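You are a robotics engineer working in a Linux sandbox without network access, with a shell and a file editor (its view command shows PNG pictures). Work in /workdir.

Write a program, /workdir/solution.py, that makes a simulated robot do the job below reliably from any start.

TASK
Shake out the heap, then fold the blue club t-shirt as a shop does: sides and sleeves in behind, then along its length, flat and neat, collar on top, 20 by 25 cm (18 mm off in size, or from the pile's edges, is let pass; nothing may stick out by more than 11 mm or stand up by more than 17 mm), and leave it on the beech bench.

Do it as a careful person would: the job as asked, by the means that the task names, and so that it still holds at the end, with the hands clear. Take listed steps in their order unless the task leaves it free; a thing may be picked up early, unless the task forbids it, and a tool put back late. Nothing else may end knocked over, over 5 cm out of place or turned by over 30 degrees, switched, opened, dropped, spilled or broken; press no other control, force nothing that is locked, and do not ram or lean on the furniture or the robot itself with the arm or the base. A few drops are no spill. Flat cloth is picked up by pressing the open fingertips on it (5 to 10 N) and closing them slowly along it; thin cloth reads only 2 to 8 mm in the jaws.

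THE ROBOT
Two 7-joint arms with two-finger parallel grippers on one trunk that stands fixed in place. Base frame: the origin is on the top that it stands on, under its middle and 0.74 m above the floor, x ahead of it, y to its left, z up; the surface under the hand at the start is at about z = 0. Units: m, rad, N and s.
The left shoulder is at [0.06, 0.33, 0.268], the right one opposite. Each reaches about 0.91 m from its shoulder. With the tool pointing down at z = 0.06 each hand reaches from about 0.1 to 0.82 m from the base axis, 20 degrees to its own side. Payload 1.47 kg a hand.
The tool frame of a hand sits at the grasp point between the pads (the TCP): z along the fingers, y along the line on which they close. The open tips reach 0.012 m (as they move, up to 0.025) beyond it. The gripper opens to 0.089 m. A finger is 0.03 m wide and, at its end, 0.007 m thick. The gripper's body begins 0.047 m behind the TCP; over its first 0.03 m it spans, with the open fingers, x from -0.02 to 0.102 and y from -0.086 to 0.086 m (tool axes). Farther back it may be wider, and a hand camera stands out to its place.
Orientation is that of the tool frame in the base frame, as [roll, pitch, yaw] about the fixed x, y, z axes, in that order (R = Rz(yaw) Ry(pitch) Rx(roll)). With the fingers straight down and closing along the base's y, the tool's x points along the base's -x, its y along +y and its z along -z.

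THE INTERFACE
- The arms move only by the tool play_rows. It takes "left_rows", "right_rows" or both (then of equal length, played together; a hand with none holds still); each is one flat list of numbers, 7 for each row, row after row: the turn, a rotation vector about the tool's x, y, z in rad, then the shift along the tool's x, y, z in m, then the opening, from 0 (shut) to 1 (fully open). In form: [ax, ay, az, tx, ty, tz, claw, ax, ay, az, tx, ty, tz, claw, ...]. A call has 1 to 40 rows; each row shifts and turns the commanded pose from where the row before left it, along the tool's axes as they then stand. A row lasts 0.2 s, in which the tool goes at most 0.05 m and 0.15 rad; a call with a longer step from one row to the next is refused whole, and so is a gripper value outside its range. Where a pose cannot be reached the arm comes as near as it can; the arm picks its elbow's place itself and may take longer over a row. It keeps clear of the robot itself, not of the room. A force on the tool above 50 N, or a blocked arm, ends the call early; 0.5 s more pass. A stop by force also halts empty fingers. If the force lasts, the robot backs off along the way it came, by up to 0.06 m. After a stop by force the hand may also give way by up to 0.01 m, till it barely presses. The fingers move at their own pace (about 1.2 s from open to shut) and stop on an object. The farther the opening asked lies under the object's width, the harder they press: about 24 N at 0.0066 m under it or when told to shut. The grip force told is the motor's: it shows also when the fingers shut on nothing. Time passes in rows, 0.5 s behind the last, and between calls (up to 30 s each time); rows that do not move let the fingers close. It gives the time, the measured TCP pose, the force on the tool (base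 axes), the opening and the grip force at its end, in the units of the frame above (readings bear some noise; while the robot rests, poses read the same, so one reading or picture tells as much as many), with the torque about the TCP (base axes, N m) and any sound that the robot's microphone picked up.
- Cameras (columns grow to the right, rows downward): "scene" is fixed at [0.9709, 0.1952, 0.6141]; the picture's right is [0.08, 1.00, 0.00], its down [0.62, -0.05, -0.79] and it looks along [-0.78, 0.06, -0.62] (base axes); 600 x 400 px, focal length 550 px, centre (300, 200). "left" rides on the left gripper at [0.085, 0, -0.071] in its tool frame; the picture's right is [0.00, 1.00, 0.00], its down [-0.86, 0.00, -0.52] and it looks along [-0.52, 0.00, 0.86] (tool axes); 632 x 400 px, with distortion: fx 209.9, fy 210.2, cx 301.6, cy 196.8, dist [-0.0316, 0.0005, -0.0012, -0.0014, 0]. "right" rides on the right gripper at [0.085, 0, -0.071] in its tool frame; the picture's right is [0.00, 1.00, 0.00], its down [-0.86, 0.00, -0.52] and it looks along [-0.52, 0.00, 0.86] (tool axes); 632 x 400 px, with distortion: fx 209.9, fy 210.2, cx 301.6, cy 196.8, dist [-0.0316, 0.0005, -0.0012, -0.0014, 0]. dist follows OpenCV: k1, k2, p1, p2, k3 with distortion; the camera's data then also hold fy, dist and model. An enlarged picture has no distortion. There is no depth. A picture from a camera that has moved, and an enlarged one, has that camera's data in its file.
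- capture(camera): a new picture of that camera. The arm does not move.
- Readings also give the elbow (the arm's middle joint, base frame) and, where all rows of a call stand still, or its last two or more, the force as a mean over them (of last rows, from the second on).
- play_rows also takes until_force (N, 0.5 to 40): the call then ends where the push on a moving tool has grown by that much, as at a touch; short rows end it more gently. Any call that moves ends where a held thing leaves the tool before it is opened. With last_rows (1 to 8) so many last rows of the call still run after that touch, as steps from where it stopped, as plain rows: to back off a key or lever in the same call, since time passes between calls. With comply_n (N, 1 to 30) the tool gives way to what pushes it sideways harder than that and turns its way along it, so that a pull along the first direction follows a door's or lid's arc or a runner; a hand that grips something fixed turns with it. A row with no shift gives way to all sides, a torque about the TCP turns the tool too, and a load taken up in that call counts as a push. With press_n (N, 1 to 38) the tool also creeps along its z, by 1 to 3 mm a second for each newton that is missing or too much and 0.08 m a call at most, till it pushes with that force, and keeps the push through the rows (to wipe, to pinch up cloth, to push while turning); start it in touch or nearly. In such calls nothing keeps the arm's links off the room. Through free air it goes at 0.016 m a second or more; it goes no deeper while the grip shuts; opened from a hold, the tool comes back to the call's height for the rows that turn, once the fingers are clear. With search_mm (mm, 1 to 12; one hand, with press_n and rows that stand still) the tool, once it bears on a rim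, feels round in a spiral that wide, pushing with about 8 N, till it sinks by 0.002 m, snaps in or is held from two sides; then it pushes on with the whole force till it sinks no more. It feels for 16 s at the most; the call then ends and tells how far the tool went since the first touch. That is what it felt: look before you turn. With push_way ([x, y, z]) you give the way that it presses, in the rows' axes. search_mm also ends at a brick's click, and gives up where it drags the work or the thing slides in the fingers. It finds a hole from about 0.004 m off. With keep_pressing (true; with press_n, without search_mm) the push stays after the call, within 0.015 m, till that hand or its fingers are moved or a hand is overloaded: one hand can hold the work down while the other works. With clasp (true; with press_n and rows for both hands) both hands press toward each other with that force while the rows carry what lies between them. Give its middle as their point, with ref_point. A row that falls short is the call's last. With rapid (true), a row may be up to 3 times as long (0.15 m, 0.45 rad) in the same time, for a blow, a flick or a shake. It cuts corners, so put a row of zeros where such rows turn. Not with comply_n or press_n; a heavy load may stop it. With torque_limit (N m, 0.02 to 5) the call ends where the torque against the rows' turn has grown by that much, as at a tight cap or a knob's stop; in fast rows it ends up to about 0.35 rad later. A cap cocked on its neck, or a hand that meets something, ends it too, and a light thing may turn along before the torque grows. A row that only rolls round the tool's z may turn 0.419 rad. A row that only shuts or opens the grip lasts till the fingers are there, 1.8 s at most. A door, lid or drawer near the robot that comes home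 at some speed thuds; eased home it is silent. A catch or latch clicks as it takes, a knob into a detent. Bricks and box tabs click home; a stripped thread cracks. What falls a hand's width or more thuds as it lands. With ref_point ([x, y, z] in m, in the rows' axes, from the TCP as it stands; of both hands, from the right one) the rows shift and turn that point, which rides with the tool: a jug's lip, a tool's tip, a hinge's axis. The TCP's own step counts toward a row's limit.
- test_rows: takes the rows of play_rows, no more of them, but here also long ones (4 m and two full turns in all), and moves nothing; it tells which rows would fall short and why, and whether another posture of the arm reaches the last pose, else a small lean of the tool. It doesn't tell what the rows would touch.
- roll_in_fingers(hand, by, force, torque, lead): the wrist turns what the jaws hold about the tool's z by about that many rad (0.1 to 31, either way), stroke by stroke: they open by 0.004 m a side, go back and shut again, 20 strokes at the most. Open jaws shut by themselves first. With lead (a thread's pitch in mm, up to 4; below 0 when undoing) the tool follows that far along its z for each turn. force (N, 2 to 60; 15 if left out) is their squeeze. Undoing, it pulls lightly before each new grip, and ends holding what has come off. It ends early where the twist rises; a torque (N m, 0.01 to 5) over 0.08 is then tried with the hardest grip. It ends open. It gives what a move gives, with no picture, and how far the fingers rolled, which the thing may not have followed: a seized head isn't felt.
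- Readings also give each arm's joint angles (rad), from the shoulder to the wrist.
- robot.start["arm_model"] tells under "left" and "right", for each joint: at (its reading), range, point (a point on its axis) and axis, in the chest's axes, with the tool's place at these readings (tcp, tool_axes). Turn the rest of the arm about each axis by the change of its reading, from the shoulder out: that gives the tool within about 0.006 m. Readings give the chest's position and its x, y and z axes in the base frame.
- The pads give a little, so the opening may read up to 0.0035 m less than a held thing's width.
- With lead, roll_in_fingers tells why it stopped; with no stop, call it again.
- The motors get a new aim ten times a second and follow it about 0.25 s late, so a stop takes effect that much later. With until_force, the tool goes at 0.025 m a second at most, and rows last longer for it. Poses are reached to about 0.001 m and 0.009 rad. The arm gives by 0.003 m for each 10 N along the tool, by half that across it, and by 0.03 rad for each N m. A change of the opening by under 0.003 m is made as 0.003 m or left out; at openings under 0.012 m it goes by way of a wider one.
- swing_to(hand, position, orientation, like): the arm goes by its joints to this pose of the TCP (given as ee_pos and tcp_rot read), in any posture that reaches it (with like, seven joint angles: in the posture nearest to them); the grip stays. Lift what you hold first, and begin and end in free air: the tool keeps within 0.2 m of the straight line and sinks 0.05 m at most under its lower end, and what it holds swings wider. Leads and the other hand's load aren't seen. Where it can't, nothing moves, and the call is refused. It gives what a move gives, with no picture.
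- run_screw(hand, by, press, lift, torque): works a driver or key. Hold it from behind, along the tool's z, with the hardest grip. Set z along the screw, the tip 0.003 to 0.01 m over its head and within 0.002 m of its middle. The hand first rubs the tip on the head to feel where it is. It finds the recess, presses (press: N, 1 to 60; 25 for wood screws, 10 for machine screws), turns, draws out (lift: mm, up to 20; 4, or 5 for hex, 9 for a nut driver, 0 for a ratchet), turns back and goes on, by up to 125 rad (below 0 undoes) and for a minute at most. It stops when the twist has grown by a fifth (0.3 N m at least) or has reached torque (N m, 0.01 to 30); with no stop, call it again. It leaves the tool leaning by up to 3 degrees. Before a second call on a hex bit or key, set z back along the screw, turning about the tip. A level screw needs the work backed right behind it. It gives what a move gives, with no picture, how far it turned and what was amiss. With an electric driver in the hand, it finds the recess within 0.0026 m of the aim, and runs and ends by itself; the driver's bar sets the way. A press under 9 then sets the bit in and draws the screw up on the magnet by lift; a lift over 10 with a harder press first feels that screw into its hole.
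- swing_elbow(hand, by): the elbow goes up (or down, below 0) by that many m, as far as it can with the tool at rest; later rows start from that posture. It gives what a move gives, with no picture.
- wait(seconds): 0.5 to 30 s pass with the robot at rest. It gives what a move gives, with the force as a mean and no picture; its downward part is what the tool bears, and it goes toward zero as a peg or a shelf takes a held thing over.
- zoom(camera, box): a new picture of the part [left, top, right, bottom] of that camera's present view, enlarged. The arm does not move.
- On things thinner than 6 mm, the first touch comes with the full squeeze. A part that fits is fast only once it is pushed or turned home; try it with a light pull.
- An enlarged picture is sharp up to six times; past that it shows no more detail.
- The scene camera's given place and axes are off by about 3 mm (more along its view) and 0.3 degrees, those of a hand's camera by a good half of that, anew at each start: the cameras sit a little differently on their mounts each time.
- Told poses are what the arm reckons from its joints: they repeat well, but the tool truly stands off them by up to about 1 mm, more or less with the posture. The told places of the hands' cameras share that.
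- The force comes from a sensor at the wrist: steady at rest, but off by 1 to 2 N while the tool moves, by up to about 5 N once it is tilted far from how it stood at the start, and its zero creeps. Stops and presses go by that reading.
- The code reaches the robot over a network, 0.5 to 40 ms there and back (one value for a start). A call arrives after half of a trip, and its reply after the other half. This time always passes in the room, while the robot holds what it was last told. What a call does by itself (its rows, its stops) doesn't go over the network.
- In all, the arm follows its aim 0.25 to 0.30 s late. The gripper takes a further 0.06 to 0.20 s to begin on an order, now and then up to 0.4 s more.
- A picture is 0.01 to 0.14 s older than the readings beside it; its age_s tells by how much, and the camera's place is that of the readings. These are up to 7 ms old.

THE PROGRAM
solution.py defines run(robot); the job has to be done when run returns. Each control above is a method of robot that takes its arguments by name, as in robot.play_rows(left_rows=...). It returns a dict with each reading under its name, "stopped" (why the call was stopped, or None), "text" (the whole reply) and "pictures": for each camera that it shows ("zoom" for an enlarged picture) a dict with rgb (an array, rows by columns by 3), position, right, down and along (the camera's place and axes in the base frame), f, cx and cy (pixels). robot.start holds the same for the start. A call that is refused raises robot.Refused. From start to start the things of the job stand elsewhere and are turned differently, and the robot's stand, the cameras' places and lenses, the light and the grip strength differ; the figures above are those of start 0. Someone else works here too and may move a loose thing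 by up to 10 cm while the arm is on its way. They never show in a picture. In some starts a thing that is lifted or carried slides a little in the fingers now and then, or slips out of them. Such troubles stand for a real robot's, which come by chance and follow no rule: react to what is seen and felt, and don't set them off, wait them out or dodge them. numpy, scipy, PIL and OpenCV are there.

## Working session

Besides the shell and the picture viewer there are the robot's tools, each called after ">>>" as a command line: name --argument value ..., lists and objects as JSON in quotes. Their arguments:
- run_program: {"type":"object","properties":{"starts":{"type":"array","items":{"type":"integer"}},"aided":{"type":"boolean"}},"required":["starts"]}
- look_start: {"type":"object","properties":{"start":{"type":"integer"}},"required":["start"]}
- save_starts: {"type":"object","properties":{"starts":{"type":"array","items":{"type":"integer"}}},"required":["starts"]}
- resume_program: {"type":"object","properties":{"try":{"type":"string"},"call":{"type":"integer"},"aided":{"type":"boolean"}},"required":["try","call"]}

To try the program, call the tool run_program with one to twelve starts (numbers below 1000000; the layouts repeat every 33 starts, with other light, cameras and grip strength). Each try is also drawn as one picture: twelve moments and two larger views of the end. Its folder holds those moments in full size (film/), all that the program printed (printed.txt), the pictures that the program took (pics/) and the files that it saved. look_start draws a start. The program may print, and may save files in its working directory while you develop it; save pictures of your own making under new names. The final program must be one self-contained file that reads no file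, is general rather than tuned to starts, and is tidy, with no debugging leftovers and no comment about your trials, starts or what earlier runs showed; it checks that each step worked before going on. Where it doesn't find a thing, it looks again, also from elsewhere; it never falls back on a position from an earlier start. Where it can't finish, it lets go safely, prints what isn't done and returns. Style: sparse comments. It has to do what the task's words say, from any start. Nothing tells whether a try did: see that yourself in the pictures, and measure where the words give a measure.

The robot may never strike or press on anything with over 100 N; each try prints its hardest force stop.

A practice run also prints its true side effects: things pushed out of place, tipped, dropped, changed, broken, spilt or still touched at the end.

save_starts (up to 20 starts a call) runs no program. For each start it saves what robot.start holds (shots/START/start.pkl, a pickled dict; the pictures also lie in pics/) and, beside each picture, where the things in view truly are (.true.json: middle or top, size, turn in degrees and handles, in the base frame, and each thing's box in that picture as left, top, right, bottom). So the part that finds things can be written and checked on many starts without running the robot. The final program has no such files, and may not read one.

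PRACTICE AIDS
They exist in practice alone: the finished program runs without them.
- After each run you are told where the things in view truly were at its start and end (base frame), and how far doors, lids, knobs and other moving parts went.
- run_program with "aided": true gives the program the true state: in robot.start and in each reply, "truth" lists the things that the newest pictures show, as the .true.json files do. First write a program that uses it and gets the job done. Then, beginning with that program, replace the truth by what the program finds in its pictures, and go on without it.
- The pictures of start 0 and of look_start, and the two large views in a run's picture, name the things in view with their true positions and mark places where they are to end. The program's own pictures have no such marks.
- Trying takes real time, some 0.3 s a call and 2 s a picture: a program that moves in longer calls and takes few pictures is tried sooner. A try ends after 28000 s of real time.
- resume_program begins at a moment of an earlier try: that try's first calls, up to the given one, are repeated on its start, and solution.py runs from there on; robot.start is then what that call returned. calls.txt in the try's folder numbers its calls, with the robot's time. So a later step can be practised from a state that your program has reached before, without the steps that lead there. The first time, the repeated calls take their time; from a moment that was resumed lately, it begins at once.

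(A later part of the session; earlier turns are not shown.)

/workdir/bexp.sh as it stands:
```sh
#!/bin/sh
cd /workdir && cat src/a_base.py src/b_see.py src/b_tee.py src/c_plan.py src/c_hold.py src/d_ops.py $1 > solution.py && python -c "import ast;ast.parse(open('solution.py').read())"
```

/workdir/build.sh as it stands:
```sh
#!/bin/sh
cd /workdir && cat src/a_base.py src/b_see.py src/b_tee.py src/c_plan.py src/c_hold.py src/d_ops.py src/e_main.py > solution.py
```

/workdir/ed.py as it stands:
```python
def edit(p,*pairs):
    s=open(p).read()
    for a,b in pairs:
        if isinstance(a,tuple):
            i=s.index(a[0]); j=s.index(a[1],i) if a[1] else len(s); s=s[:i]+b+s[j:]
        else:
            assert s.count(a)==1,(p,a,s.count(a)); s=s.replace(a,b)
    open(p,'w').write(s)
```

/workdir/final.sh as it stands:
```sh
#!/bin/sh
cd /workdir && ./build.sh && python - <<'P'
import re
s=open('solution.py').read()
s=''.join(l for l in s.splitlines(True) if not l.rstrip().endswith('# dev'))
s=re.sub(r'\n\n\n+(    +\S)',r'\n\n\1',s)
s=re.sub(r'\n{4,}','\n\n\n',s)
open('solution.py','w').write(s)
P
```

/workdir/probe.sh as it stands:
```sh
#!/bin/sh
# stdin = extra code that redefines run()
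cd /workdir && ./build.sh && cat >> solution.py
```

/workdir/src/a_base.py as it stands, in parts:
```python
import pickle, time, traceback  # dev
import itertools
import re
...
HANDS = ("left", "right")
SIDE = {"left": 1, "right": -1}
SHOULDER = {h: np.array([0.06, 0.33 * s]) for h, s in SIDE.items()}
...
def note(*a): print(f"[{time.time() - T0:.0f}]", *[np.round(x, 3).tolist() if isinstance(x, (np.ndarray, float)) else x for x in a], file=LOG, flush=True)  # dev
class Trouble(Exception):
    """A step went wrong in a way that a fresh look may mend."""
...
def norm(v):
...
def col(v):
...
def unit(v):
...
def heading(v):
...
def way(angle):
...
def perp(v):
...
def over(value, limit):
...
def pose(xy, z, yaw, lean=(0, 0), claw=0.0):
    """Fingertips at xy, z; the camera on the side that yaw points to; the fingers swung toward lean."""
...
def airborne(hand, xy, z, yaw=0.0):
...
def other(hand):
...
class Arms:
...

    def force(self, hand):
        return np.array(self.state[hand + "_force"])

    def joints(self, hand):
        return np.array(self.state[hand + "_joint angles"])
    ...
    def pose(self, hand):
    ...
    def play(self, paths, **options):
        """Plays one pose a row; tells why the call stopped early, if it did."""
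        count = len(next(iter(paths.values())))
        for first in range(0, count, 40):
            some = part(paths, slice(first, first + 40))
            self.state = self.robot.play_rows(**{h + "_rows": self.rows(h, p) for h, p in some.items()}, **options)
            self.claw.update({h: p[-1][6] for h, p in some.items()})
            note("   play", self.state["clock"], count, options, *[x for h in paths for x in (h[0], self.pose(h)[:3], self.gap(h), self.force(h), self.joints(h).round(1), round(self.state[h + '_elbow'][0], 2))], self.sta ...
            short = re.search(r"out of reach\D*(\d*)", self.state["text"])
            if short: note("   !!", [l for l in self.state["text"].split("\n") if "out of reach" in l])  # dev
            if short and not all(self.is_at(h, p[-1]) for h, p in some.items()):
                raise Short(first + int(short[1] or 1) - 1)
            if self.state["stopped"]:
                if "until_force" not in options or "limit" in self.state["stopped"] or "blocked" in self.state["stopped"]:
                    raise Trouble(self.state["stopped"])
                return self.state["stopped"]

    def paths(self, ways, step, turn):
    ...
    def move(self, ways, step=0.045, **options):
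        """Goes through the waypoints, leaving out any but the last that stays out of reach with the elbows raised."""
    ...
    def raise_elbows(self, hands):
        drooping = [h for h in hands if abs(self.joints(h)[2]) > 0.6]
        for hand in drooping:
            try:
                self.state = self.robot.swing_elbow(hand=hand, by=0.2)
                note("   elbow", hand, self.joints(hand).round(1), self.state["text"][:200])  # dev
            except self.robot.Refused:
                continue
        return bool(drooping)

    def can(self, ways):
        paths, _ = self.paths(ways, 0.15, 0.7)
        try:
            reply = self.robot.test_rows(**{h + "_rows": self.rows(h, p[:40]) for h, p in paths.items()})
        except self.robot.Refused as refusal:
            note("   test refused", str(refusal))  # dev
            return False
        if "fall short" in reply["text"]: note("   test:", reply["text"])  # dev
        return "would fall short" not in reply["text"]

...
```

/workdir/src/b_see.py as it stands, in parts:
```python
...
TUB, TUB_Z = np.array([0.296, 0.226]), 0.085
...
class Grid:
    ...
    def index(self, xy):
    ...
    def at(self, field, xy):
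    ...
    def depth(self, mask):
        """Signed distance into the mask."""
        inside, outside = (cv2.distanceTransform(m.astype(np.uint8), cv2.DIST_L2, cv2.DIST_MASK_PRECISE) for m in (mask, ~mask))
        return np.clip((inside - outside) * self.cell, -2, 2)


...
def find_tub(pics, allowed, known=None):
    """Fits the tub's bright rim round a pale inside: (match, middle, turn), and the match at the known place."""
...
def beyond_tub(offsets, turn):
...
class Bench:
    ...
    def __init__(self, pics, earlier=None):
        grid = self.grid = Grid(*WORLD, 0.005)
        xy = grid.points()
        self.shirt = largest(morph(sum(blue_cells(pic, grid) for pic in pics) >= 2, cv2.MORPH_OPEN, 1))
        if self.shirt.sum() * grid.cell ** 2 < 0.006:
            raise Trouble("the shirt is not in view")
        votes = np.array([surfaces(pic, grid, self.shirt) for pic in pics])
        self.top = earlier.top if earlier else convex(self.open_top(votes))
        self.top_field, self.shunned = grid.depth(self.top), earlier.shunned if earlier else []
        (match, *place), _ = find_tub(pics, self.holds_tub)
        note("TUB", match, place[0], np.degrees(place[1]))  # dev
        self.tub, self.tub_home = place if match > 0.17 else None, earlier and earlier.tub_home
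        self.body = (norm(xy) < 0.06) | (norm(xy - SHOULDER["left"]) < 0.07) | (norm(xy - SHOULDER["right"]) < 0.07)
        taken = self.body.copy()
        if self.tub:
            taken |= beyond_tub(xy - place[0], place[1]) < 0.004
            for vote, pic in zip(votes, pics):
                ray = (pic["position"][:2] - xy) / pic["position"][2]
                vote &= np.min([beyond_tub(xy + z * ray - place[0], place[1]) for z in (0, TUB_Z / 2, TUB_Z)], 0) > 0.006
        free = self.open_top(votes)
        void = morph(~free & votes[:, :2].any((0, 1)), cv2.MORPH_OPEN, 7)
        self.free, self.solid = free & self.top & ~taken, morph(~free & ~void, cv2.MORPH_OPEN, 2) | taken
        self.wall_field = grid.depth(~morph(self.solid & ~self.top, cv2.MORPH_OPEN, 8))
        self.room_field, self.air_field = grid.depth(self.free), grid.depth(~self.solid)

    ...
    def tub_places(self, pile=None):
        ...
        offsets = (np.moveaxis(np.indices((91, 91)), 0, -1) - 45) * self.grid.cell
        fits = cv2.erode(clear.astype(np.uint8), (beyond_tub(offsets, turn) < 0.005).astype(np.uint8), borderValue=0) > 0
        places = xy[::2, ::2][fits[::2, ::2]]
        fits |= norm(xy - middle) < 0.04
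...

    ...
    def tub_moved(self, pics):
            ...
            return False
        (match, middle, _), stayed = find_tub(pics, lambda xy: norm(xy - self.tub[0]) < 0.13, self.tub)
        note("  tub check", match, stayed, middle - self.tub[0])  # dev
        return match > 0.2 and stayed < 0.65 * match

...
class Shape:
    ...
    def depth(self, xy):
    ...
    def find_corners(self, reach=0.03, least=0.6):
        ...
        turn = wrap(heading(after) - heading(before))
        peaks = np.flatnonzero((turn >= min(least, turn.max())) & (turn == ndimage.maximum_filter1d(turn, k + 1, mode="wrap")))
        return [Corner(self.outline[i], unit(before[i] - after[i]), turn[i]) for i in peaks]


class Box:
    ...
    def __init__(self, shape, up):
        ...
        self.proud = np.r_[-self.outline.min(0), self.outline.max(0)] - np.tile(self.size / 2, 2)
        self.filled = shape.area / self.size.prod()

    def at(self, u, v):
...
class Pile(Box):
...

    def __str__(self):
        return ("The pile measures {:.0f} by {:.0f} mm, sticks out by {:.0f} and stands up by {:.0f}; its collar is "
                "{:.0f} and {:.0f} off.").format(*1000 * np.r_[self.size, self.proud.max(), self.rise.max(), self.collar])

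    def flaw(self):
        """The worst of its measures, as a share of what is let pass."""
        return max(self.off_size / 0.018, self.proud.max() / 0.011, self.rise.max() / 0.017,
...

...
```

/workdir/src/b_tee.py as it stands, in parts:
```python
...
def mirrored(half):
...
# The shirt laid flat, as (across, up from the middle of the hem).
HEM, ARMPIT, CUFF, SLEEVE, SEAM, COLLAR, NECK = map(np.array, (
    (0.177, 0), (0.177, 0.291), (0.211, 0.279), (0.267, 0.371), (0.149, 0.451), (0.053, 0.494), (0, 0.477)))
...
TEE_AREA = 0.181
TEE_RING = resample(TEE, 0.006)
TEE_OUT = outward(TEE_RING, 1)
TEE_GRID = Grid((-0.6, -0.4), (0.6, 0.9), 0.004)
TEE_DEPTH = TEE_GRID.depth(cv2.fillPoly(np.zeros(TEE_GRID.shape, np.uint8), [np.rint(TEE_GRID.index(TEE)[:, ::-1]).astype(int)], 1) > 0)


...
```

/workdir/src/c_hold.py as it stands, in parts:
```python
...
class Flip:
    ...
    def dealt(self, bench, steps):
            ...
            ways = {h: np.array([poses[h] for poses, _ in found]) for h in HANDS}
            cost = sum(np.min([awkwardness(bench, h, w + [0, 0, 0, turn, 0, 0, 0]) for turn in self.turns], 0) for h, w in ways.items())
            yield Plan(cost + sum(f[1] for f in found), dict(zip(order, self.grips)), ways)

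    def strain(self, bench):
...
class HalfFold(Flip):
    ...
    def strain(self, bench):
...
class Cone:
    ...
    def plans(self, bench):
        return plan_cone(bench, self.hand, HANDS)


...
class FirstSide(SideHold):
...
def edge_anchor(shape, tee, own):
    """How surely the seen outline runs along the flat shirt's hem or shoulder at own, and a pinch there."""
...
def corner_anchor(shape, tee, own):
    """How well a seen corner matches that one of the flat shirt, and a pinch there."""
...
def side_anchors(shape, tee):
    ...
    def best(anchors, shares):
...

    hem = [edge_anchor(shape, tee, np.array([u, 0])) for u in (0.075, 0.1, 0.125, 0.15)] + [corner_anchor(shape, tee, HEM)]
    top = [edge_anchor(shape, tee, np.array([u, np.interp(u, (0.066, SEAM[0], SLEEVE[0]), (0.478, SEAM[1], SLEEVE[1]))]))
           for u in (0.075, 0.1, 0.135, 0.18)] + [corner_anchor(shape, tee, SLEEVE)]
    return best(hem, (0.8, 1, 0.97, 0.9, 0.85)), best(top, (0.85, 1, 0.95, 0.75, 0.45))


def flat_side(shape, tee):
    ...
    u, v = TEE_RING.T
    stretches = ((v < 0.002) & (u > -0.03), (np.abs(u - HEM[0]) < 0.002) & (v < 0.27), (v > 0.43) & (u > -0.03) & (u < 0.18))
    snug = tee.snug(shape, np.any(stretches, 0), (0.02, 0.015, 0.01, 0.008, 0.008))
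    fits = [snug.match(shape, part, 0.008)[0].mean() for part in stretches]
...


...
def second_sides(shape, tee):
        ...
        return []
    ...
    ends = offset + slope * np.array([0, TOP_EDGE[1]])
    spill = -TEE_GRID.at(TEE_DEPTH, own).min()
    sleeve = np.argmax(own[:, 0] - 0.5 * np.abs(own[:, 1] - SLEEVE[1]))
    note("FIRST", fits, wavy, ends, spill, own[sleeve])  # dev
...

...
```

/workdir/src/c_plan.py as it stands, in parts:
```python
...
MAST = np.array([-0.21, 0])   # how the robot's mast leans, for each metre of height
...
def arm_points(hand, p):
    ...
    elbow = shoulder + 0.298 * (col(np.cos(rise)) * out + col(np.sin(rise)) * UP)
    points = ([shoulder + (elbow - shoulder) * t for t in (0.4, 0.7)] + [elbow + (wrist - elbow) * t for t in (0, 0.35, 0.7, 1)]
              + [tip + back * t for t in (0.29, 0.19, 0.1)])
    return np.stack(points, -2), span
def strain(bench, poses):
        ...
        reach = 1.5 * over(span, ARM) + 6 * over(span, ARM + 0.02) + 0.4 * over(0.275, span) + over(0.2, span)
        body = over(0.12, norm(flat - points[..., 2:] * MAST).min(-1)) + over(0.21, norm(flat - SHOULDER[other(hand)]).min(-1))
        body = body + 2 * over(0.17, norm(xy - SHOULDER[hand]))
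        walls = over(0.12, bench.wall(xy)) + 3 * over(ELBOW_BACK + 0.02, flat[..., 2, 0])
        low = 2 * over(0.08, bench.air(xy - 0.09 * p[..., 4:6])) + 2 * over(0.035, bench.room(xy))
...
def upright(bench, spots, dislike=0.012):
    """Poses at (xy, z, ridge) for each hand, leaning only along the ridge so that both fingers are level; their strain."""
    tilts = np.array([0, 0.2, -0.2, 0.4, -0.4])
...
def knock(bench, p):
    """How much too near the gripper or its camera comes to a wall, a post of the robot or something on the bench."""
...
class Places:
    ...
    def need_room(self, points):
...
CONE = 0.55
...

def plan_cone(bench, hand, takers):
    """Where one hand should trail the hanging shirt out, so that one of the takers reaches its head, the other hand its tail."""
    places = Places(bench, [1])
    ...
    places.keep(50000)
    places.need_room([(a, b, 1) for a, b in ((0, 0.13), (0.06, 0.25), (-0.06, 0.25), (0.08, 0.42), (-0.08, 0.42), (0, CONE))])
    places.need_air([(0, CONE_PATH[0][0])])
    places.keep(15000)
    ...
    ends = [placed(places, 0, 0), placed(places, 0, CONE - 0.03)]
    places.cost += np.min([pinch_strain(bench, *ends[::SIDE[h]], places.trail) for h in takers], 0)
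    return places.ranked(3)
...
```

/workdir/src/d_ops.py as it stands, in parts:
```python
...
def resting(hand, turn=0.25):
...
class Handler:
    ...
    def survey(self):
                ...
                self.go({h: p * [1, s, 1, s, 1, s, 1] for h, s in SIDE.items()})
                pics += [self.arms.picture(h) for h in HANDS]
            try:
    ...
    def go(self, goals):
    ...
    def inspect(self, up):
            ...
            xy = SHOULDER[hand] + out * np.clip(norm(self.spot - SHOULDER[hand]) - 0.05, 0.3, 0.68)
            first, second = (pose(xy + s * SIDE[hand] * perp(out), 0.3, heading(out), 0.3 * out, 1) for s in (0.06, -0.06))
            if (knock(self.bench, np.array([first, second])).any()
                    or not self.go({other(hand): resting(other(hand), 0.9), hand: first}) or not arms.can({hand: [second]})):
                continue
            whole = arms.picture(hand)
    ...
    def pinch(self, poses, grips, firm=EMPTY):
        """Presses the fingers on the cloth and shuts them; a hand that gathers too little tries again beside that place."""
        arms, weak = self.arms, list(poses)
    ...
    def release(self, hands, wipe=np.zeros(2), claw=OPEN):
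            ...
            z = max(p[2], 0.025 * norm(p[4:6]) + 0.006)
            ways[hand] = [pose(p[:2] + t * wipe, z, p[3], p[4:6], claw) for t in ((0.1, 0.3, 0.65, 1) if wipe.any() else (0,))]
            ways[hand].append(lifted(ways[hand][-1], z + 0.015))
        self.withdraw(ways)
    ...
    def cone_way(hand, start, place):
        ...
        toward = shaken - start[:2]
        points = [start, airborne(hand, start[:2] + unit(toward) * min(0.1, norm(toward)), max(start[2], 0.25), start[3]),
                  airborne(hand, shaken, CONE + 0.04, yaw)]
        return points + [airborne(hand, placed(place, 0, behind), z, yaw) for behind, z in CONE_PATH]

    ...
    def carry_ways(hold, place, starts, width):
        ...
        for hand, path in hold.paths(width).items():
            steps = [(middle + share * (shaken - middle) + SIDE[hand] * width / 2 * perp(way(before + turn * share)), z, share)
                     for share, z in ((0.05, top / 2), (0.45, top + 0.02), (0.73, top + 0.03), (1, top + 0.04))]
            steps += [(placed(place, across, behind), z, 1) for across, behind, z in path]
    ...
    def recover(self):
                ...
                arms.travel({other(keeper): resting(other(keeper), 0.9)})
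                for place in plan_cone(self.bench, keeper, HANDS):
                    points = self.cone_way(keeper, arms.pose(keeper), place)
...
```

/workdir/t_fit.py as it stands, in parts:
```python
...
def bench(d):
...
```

```bash
cd /workdir && cp solution.py /tmp/before_wrap.py && python - <<'E'
from ed import edit
edit('src/a_base.py',
('import pickle, time, traceback  # dev\n','''"""Shakes out the blue t-shirt, folds it as a shop does and leaves it on the bench.

The shirt is looked at from above before every move. It is shaken and trailed out until one side lies flat, laid face
down with that side folded in, then the other side and the length are folded over, and the pile is patted and measured.
"""
import pickle, time, traceback  # dev
'''),
('''            if self.state["stopped"]:
                if "until_force" not in options or "limit" in self.state["stopped"] or "blocked" in self.state["stopped"]:
                    raise Trouble(self.state["stopped"])
                return self.state["stopped"]
''','''            reason = self.state["stopped"]
            if reason:
                if "until_force" not in options or "limit" in reason or "blocked" in reason:
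                    raise Trouble(reason)
                return reason
'''))
edit('src/b_see.py',
('''(cv2.distanceTransform(m.astype(np.uint8), cv2.DIST_L2, cv2.DIST_MASK_PRECISE) for m in (mask, ~mask))''',
'''(cv2.distanceTransform(m.astype(np.uint8), cv2.DIST_L2, cv2.DIST_MASK_PRECISE)
                           for m in (mask, ~mask))'''),
('''                vote &= np.min([beyond_tub(xy + z * ray - place[0], place[1]) for z in (0, TUB_Z / 2, TUB_Z)], 0) > 0.006
''','''                for z in (0, TUB_Z / 2, TUB_Z):
                    vote &= beyond_tub(xy + z * ray - place[0], place[1]) > 0.006
'''),
('''        fits = cv2.erode(clear.astype(np.uint8), (beyond_tub(offsets, turn) < 0.005).astype(np.uint8), borderValue=0) > 0
''','''        footprint = beyond_tub(offsets, turn) < 0.005
        fits = cv2.erode(clear.astype(np.uint8), footprint.astype(np.uint8), borderValue=0) > 0
'''),
('''        peaks = np.flatnonzero((turn >= min(least, turn.max())) & (turn == ndimage.maximum_filter1d(turn, k + 1, mode="wrap")))
''','''        sharpest = turn == ndimage.maximum_filter1d(turn, k + 1, mode="wrap")
        peaks = np.flatnonzero(sharpest & (turn >= min(least, turn.max())))
'''),
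(('    def __str__(self):','    def flaw(self):'),'''    def __str__(self):
        measures = 1000 * np.r_[self.size, self.proud.max(), self.rise.max(), self.collar]
        return ("The pile measures {:.0f} by {:.0f} mm, sticks out by {:.0f} and stands up by {:.0f}; "
                "its collar is off by {:.0f} across and {:.0f} along.").format(*measures)

'''))
edit('src/b_tee.py',
('''TEE_DEPTH = TEE_GRID.depth(cv2.fillPoly(np.zeros(TEE_GRID.shape, np.uint8), [np.rint(TEE_GRID.index(TEE)[:, ::-1]).astype(int)], 1) > 0)''',
'''TEE_DEPTH = TEE_GRID.depth(cv2.fillPoly(np.zeros(TEE_GRID.shape, np.uint8),
                                        [np.rint(TEE_GRID.index(TEE)[:, ::-1]).astype(int)], 1) > 0)'''))
edit('src/c_plan.py',
('''for t in (0.4, 0.7)] + [elbow''','''for t in (0.4, 0.7)]
              + [elbow'''),
('''        body = over(0.12, norm(flat - points[..., 2:] * MAST).min(-1)) + over(0.21, norm(flat - SHOULDER[other(hand)]).min(-1))
        body = body + 2 * over(0.17, norm(xy - SHOULDER[hand]))
''','''        body = (over(0.12, norm(flat - points[..., 2:] * MAST).min(-1))
                + over(0.21, norm(flat - SHOULDER[other(hand)]).min(-1)) + 2 * over(0.17, norm(xy - SHOULDER[hand])))
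'''),
('''"""Poses at (xy, z, ridge) for each hand, leaning only along the ridge so that both fingers are level; their strain."""''',
 '''"""Poses at (xy, z, ridge) for each hand, leaning only along the ridge to keep the fingers level; their strain."""'''),
('''def plan_cone(bench, hand, takers):
    """Where one hand should trail the hanging shirt out, so that one of the takers reaches its head, the other hand its tail."""''',
'''def plan_cone(bench, hand):
    """Where one hand should trail the hanging shirt out, so that both of its ends can then be pinched."""'''),
('for h in takers]','for h in HANDS]'),
('''    places.need_room([(a, b, 1) for a, b in ((0, 0.13), (0.06, 0.25), (-0.06, 0.25), (0.08, 0.42), (-0.08, 0.42), (0, CONE))])
''','''    cloth = (0, 0.13), (0.06, 0.25), (-0.06, 0.25), (0.08, 0.42), (-0.08, 0.42), (0, CONE)
    places.need_room([(across, behind, 1) for across, behind in cloth])
'''))
edit('src/c_hold.py',
('plan_cone(bench, self.hand, HANDS)','plan_cone(bench, self.hand)'),
('''for turn in self.turns], 0) for h, w in ways.items())''','''for turn in self.turns], 0)
                       for h, w in ways.items())'''),
(('    hem = [edge_anchor(shape, tee, np.array([u, 0]))','    return best(hem'),'''    hem = [edge_anchor(shape, tee, np.array([u, 0])) for u in (0.075, 0.1, 0.125, 0.15)]
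    shoulder = np.array([COLLAR_FOOT, SEAM, SLEEVE]).T
    top = [edge_anchor(shape, tee, np.array([u, np.interp(u, *shoulder)])) for u in (0.075, 0.1, 0.135, 0.18)]
    hem.append(corner_anchor(shape, tee, HEM))
    top.append(corner_anchor(shape, tee, SLEEVE))
'''),
('''(v < 0.27), (v > 0.43)''','''(v < 0.27),
                 (v > 0.43)'''))
edit('src/b_tee.py',
(('HEM, ARMPIT, CUFF','TEE_RING ='),'''HEM, ARMPIT, CUFF, SLEEVE, SEAM, COLLAR_FOOT, COLLAR, NECK = np.array([
    (0.177, 0), (0.177, 0.291), (0.211, 0.279), (0.267, 0.371), (0.149, 0.451), (0.066, 0.478), (0.053, 0.494),
    (0, 0.477)])
TEE = mirrored(np.array([(0, 0), HEM, ARMPIT, CUFF, SLEEVE, SEAM, COLLAR_FOOT, COLLAR, (0.027, 0.481), NECK]))
'''))
edit('src/d_ops.py',
('plan_cone(self.bench, keeper, HANDS)','plan_cone(self.bench, keeper)'),
('''            first, second = (pose(xy + s * SIDE[hand] * perp(out), 0.3, heading(out), 0.3 * out, 1) for s in (0.06, -0.06))
            if (knock(self.bench, np.array([first, second])).any()
                    or not self.go({other(hand): resting(other(hand), 0.9), hand: first}) or not arms.can({hand: [second]})):
''','''            first, second = both = pose(xy + col([0.06, -0.06]) * SIDE[hand] * perp(out), 0.3, heading(out), 0.3 * out, 1)
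            goals = {other(hand): resting(other(hand), 0.9), hand: first}
            if knock(self.bench, both).any() or not self.go(goals) or not arms.can({hand: [second]}):
'''.replace('''first, second = both = pose(xy + col([0.06, -0.06]) * SIDE[hand] * perp(out), 0.3, heading(out), 0.3 * out, 1)''','''apart = col([0.06, -0.06]) * SIDE[hand] * perp(out)
            first, second = both = pose(xy + apart, 0.3, heading(out), 0.3 * out, 1)''')),
('''"""Presses the fingers on the cloth and shuts them; a hand that gathers too little tries again beside that place."""''',
 '''"""Presses the fingers on the cloth and shuts them; a hand that gathers too little tries again a bit aside."""'''),
('''            ways[hand] = [pose(p[:2] + t * wipe, z, p[3], p[4:6], claw) for t in ((0.1, 0.3, 0.65, 1) if wipe.any() else (0,))]
''','''            shares = (0.1, 0.3, 0.65, 1) if wipe.any() else (0,)
            ways[hand] = [pose(p[:2] + t * wipe, z, p[3], p[4:6], claw) for t in shares]
'''),
('''        points = [start, airborne(hand, start[:2] + unit(toward) * min(0.1, norm(toward)), max(start[2], 0.25), start[3]),
                  airborne(hand, shaken, CONE + 0.04, yaw)]
''','''        risen = airborne(hand, start[:2] + unit(toward) * min(0.1, norm(toward)), max(start[2], 0.25), start[3])
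        points = [start, risen, airborne(hand, shaken, CONE + 0.04, yaw)]
'''),
('''            steps = [(middle + share * (shaken - middle) + SIDE[hand] * width / 2 * perp(way(before + turn * share)), z, share)
''','''            aside = SIDE[hand] * width / 2
            steps = [(middle + share * (shaken - middle) + aside * perp(way(before + turn * share)), z, share)
'''))
E
./final.sh && python -c "import solution" && awk 'length>120{print FILENAME":"NR": "length": "$0}' solution.py
cat > t_unused.py <<'E'
import ast,collections,builtins
s=open('solution.py').read(); t=ast.parse(s)
loads=collections.Counter(); 
for n in ast.walk(t):
    if isinstance(n,ast.Name) and isinstance(n.ctx,ast.Load): loads[n.id]+=1
    if isinstance(n,ast.Attribute) and isinstance(n.ctx,ast.Load): loads[n.attr]+=1
stores=set()
for n in ast.walk(t):
    if isinstance(n,(ast.FunctionDef,ast.ClassDef)): stores.add(n.name)
    if isinstance(n,ast.Name) and isinstance(n.ctx,ast.Store): stores.add(n.id)
    if isinstance(n,ast.Attribute) and isinstance(n.ctx,ast.Store): stores.add(n.attr)
    if isinstance(n,ast.alias): stores.add((n.asname or n.name))
    if isinstance(n,ast.arg): stores.add(n.arg)
    if isinstance(n,ast.ExceptHandler) and n.name: stores.add(n.name)
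print('never read:',sorted(x for x in stores if not loads[x]))
print('undefined:',sorted({n.id for n in ast.walk(t) if isinstance(n,ast.Name)}-stores-set(dir(builtins))))
for f in ast.walk(t):
    if isinstance(f,ast.FunctionDef):
        L={n.id for n in ast.walk(f) if isinstance(n,ast.Name) and isinstance(n.ctx,ast.Load)}
        S={n.id for n in ast.walk(f) if isinstance(n,ast.Name) and isinstance(n.ctx,ast.Store)}|{n.name for n in ast.walk(f) if isinstance(n,ast.ExceptHandler) and n.name}|{a.arg for a in f.args.args}
        u=S-L-{'_','self'}
        if u: print(f.name,u)
E
python t_unused.py
```

```text
never read: ['_', '__str__', 'filled', 'force', 'refusal', 'vote']
undefined: []
second_sides {'spill'}
can {'refusal'}
swing {'refusal'}
__init__ {'vote'}
tub_moved {'middle'}
```

```bash
cd /workdir && python - <<'E'
from ed import edit
edit('src/a_base.py',
('''    def force(self, hand):
        return np.array(self.state[hand + "_force"])

''','''    def force(self, hand): return np.array(self.state[hand + "_force"])  # dev
'''),
('''        except self.robot.Refused as refusal:
            note("   test refused", str(refusal))  # dev
''','''        except self.robot.Refused:
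            note("   test refused", traceback.format_exc())  # dev
'''),
('''        except self.robot.Refused as refusal:
            note("   swing refused", hand, p, str(refusal))  # dev
''','''        except self.robot.Refused:
            note("   swing refused", hand, p, traceback.format_exc()[-200:])  # dev
'''))
edit('src/b_see.py',
('''        self.filled = shape.area / self.size.prod()
''','''        self.filled = shape.area / self.size.prod()  # dev
'''),
('''        (match, middle, _), stayed = find_tub(pics, lambda xy: norm(xy - self.tub[0]) < 0.13, self.tub)
        note("  tub check", match, stayed, middle - self.tub[0])  # dev
''','''        (match, *_), stayed = find_tub(pics, lambda xy: norm(xy - self.tub[0]) < 0.13, self.tub)
        note("  tub check", match, stayed, _[0] - self.tub[0])  # dev
'''))
edit('src/c_hold.py',
('''    spill = -TEE_GRID.at(TEE_DEPTH, own).min()
''','''    spill = -TEE_GRID.at(TEE_DEPTH, own).min()  # dev
'''))
E
./final.sh && python t_unused.py; timeout 550 python t_mock.py 25:8/1 21/1
```

```text
never read: ['_', '__str__', 'vote']
undefined: []
__init__ {'vote'}
Shaken out by one point at 24 s.
Shaken out by two corners at 52 s.
Shaken out by one side at 81 s.
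First side folded at 115 s.
Second side folded at 136 s.
Folded along its length at 164 s.
The pile measures 195 by 242 mm, sticks out by 0 and stands up by 2; its collar is off by -0 across and 17 along.
014_start25:8 1 True ['cone', 'blind', 'side', 'first', 'second', 'half', 'pat', 'pat', 'pat'] 240 40
Shaken out by one point at 23 s.
Shaken out by two corners at 52 s.
Shaken out by one side at 81 s.
First side folded at 108 s.
Second side folded at 129 s.
Folded along its length at 157 s.
The pile measures 195 by 242 mm, sticks out by 0 and stands up by 3; its collar is off by 0 across and 17 along.
014_start21 1 True ['cone', 'blind', 'side', 'first', 'second', 'half', 'pat', 'pat', 'pat'] 249 39
```

```bash
cd /workdir && ls /tmp/bench6_026_start73_8.pkl runs/026_start73/look10.pkl && (cat x_base.py; echo 'V=dict(pats=1)'; cat x_half.py) | ./probe.sh && tail -12 solution.py
```

```text
/tmp/bench6_026_start73_8.pkl
runs/026_start73/look10.pkl
    print(tag, t["top_z"], t["own_corners"], t["neck"], flush=True)
V=dict(pats=1)
def run(robot):
    f, shape, up = setup(robot, "026_start73", 10, 8); arms = f.arms
    for k, v in V.items(): setattr(HalfFold, k, v)
    fold = half_folds(shape, up)[V.get("pull_i", 0)]; plan = fold.plans(f.bench)[0]
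    print(f.flip(fold, plan), V); f.done.append("half")
    if V.get("pats"): print("flaw", f.finish())
    else: f.inspect(-up)
    for l in open("log.txt"):
        if any(k in l for k in ("gaps", "PILE", " hem", "PAT")): print(l.strip()[:200])
        if "INSPECT" in l: print(l.strip()[:70])
```

>>> resume_program --try "026_start73" --call 225 --aided true

```text
start 73: the program ran to its end; ended at 543 s after 70 calls; force stops 0; side effects: none; picture: runs/031_start73/film.png
truly, at the start (base frame, m): beech bench top [0.352, -0.135, 0.0], turned 90.0 degrees; blue club t-shirt middle [0.098, -0.151, 0.03], its own corners (two of the hem, then the upper outer ends) [[0.035, -0.199, 0.002], [0.114, -0.176, 0.005], [0.159, -0.212, 0.001], [-0.006, -0.14, 0.001]], the middle of its top edge [0.177, -0.088, 0.009], 18% lying open; landing pad middle [0.308, -0.563, 0.024], its own corners [[0.316, -0.569, 0.001], [0.233, -0.475, 0.01], [0.296, -0.512, 0.09], [0.411, -0.677, 0.001]], 19% lying open; shirt tub middle [0.454, 0.258, 0.043], turned -174.0 degrees
truly, at the end (base frame, m): beech bench top [0.352, -0.135, 0.0], turned 90.0 degrees; blue club t-shirt middle [0.421, 0.026, 0.011], its own corners (two of the hem, then the upper outer ends) [[0.299, -0.021, 0.017], [0.289, 0.061, 0.012], [0.398, 0.003, 0.017], [0.479, -0.063, 0.012]], the middle of its top edge [0.313, -0.002, 0.006], 27% lying open
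True {'pats': 1}
flaw The pile measures 201 by 241 mm, sticks out by 7 and stands up by 8; its collar is off by -10 across and -10 along.
[2122]   gaps [5.6, 6.3]
[2165]   hem -0.011 [-0.106, 0.098]
[2167]   hem -0.009 [-0.107, 0.098]
[2250] INSPECT 1 446.6 right [(0.041, [0.201, 0.228], [[0.28, 0.113, 0
[2251] PILE size [0.202, 0.235] proud [0.001, 0.001, 0.005, 0.003] filled 0.986 collar [-0.008, -0.0] height 0.029 0.017
[2260] PAT right [[0.322, -0.067], [0.319, -0.035], [0.315, -0.003], [0.311, 0.029], [0.307, 0.062], [0.304, 0.094], [0.402, -0.008], [0.435, -0.021], [0.473, -0.037], [0.492, 0.004], [0.497, 0.116], 
[2427] INSPECT 2 482.5 right [(0.031, [0.202, 0.236], [[0.281, 0.113, 
[2428] PILE size [0.202, 0.24] proud [0.001, 0.0, 0.008, 0.004] filled 0.984 collar [-0.009, -0.006] height 0.026 0.009
[2436] PAT right [[0.303, 0.092], [0.366, -0.024], [0.39, 0.002], [0.409, -0.051], [0.449, -0.047], [0.462, -0.002], [0.481, -0.032], [0.5, 0.004], [0.518, -0.03]]
[2544] INSPECT 3 506.0 right [(0.03, [0.206, 0.234], [[0.281, 0.112, 0
[2545] PILE size [0.202, 0.24] proud [0.001, 0.0, 0.007, 0.005] filled 0.983 collar [-0.009, -0.006] height 0.026 0.007
[2553] PAT right [[0.327, -0.07], [0.322, -0.038], [0.318, -0.006], [0.313, 0.026], [0.309, 0.058], [0.304, 0.09], [0.386, -0.015], [0.445, -0.046], [0.468, -0.003], [0.481, -0.037], [0.502, 0.118], [
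[2699] INSPECT 4 541.8 right [(0.029, [0.207, 0.233], [[0.281, 0.112, 
[2700] PILE size [0.201, 0.241] proud [0.001, 0.001, 0.007, 0.002] filled 0.984 collar [-0.01, -0.01] height 0.024 0.008
```

View /workdir/runs/031_start73/film.png

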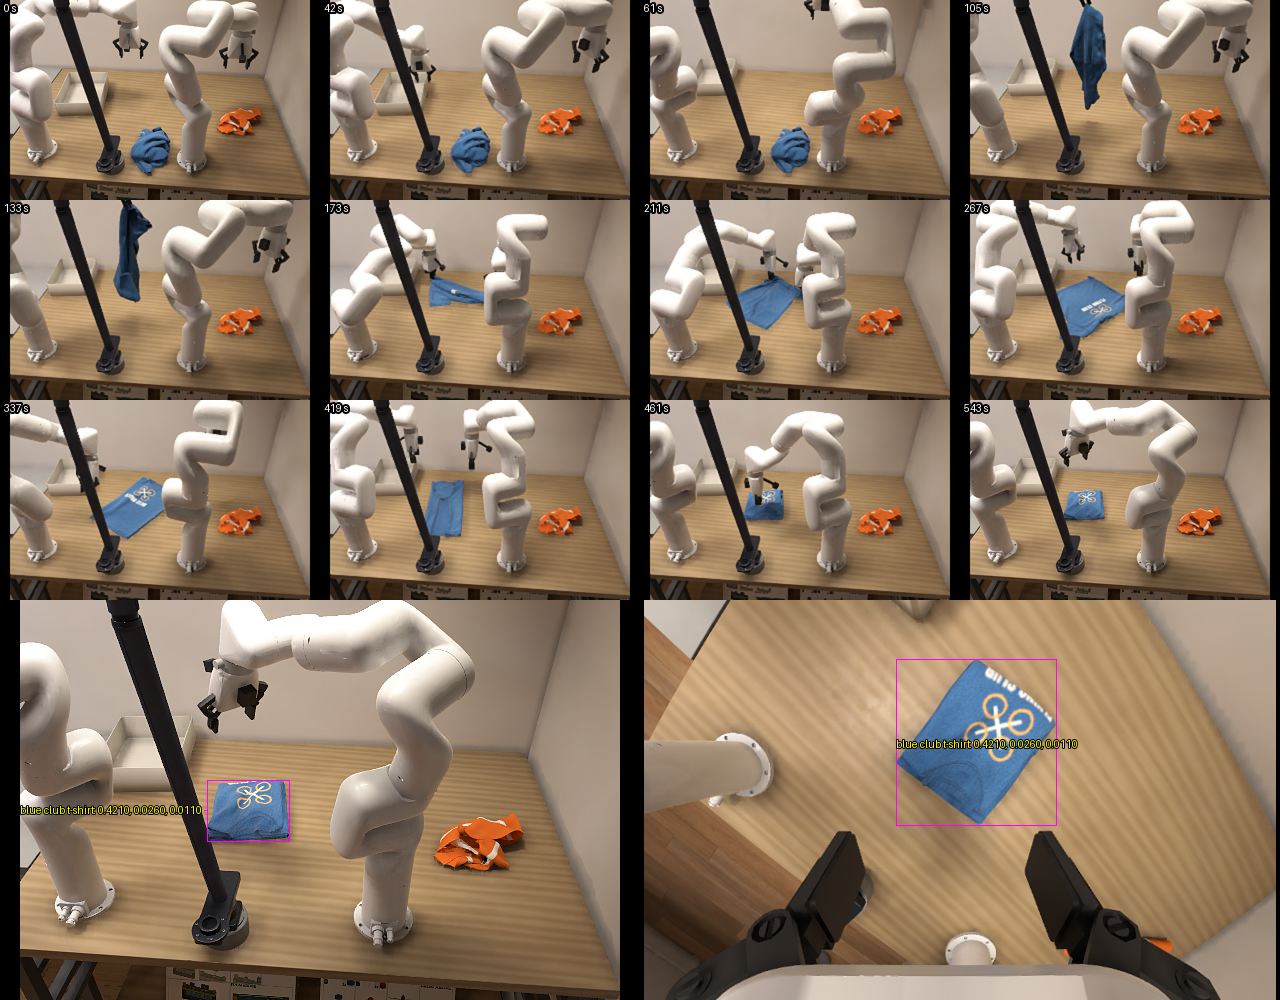

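```bash
cd /workdir && python t_neck.py 031; cat t_top.py | head -20; python t_top.py 330 4 031:73:1 031:73:2 031:73:3 031:73:4
```

```text
031_73/pile01 size [0.202 0.235] true top [0.001 0.002] bot [0.008 0.012] sides [ 0.002  0.008 -0.004  0.002] neck [-0.009 -0.01 ] hem [-0.001 -0.001] collar [-0.008 -0.   ] z 0.041
031_73/pile02 size [0.202 0.24 ] true top [-0.001  0.001] bot [0.005 0.014] sides [ 0.003  0.011 -0.006  0.004] neck [-0.011 -0.012] hem [ 0.001 -0.002] collar [-0.009 -0.006] z 0.031
031_73/pile03 size [0.202 0.24 ] true top [-0.    -0.001] bot [0.005 0.014] sides [ 0.001  0.011 -0.007  0.005] neck [-0.012 -0.013] hem [ 0.    -0.001] collar [-0.009 -0.006] z 0.03
031_73/pile04 size [0.201 0.241] true top [-0.    -0.002] bot [0.006 0.012] sides [-0.     0.011 -0.007  0.006] neck [-0.011 -0.015] hem [ 0.001 -0.001] collar [-0.01 -0.01] z 0.029
from lib import *
px=int(sys.argv[1]); cols=int(sys.argv[2]); ims=[]
for a in sys.argv[3:]:
    r,s,k=a.split(':'); whole,pair,up,T=pickle.load(open(f'runs/{r}_start{s}/pile{int(k):02d}.pkl','rb')); t=shirt(T); S=Shape(whole,pair[:1],.014); b=Box(S,up)
    v,u=np.meshgrid(np.linspace(.14,-.14,int(px*.28/.24)),np.linspace(-.12,.12,px),indexing='ij')
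    xy=b.middle+u[...,None]*b.right+v[...,None]*b.up
    i=S.grid.index(xy).astype(np.float32); im=cv2.remap(S.rgb,i[...,1],i[...,0],cv2.INTER_LINEAR)
    m=np.median(im[100:-100,100:-100].reshape(-1,3),0); im=np.ascontiguousarray(np.clip((im-m)*(200/m[2])+[70,110,160],0,255).astype(np.uint8))
    def P(p): d=np.array(p[:2])-b.middle; return int((dot(d,b.right)+.12)/.24*px),int((.14-dot(d,b.up))/.24*px)
    if t:
        for p,c in zip(t['own_corners']+[t['neck']]+t['corners'],[(255,0,0)]*2+[(0,255,0)]*2+[(255,255,0)]+[(255,255,255)]*4): cv2.circle(im,P(p),3,c,1)
    cv2.putText(im,a+(' %.3f'%t['top_z'] if t else ''),(2,12),0,.45,(0,0,0),1); ims.append(im)
save(grid(ims,cols))
```

```bash
cd /workdir && ./final.sh && python -c "import solution" && python t_unused.py && cp -r src old/src_032 && cp solution.py old/final_032.py && tail -20 solution.py
```

```text
never read: ['_', '__str__', 'vote']
undefined: []
__init__ {'vote'}
                print(pile)
                if pile.flaw() < np.interp(moves, (20, 45), (0.8, 1)) or moves > MOST_MOVES - ONE_FOLDING:
                    return pile.flaw() < 1
                self.done.append("rejected")
            except self.mishaps as mishap:
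                print(f"Looking again: {mishap}.")
                self.recover()
        return False


def run(robot):
    folder = Folder(robot)
    try:
        print("The shirt is folded." if folder.work() else "Not done: the shirt is not folded neatly.")
        if not folder.restore_tub():
            print("Not done: the tub is not back in its place.")
    except (Stuck, *folder.mishaps) as reason:
        print(f"Not done: {reason}.")
        folder.recover()
    folder.rest()
```

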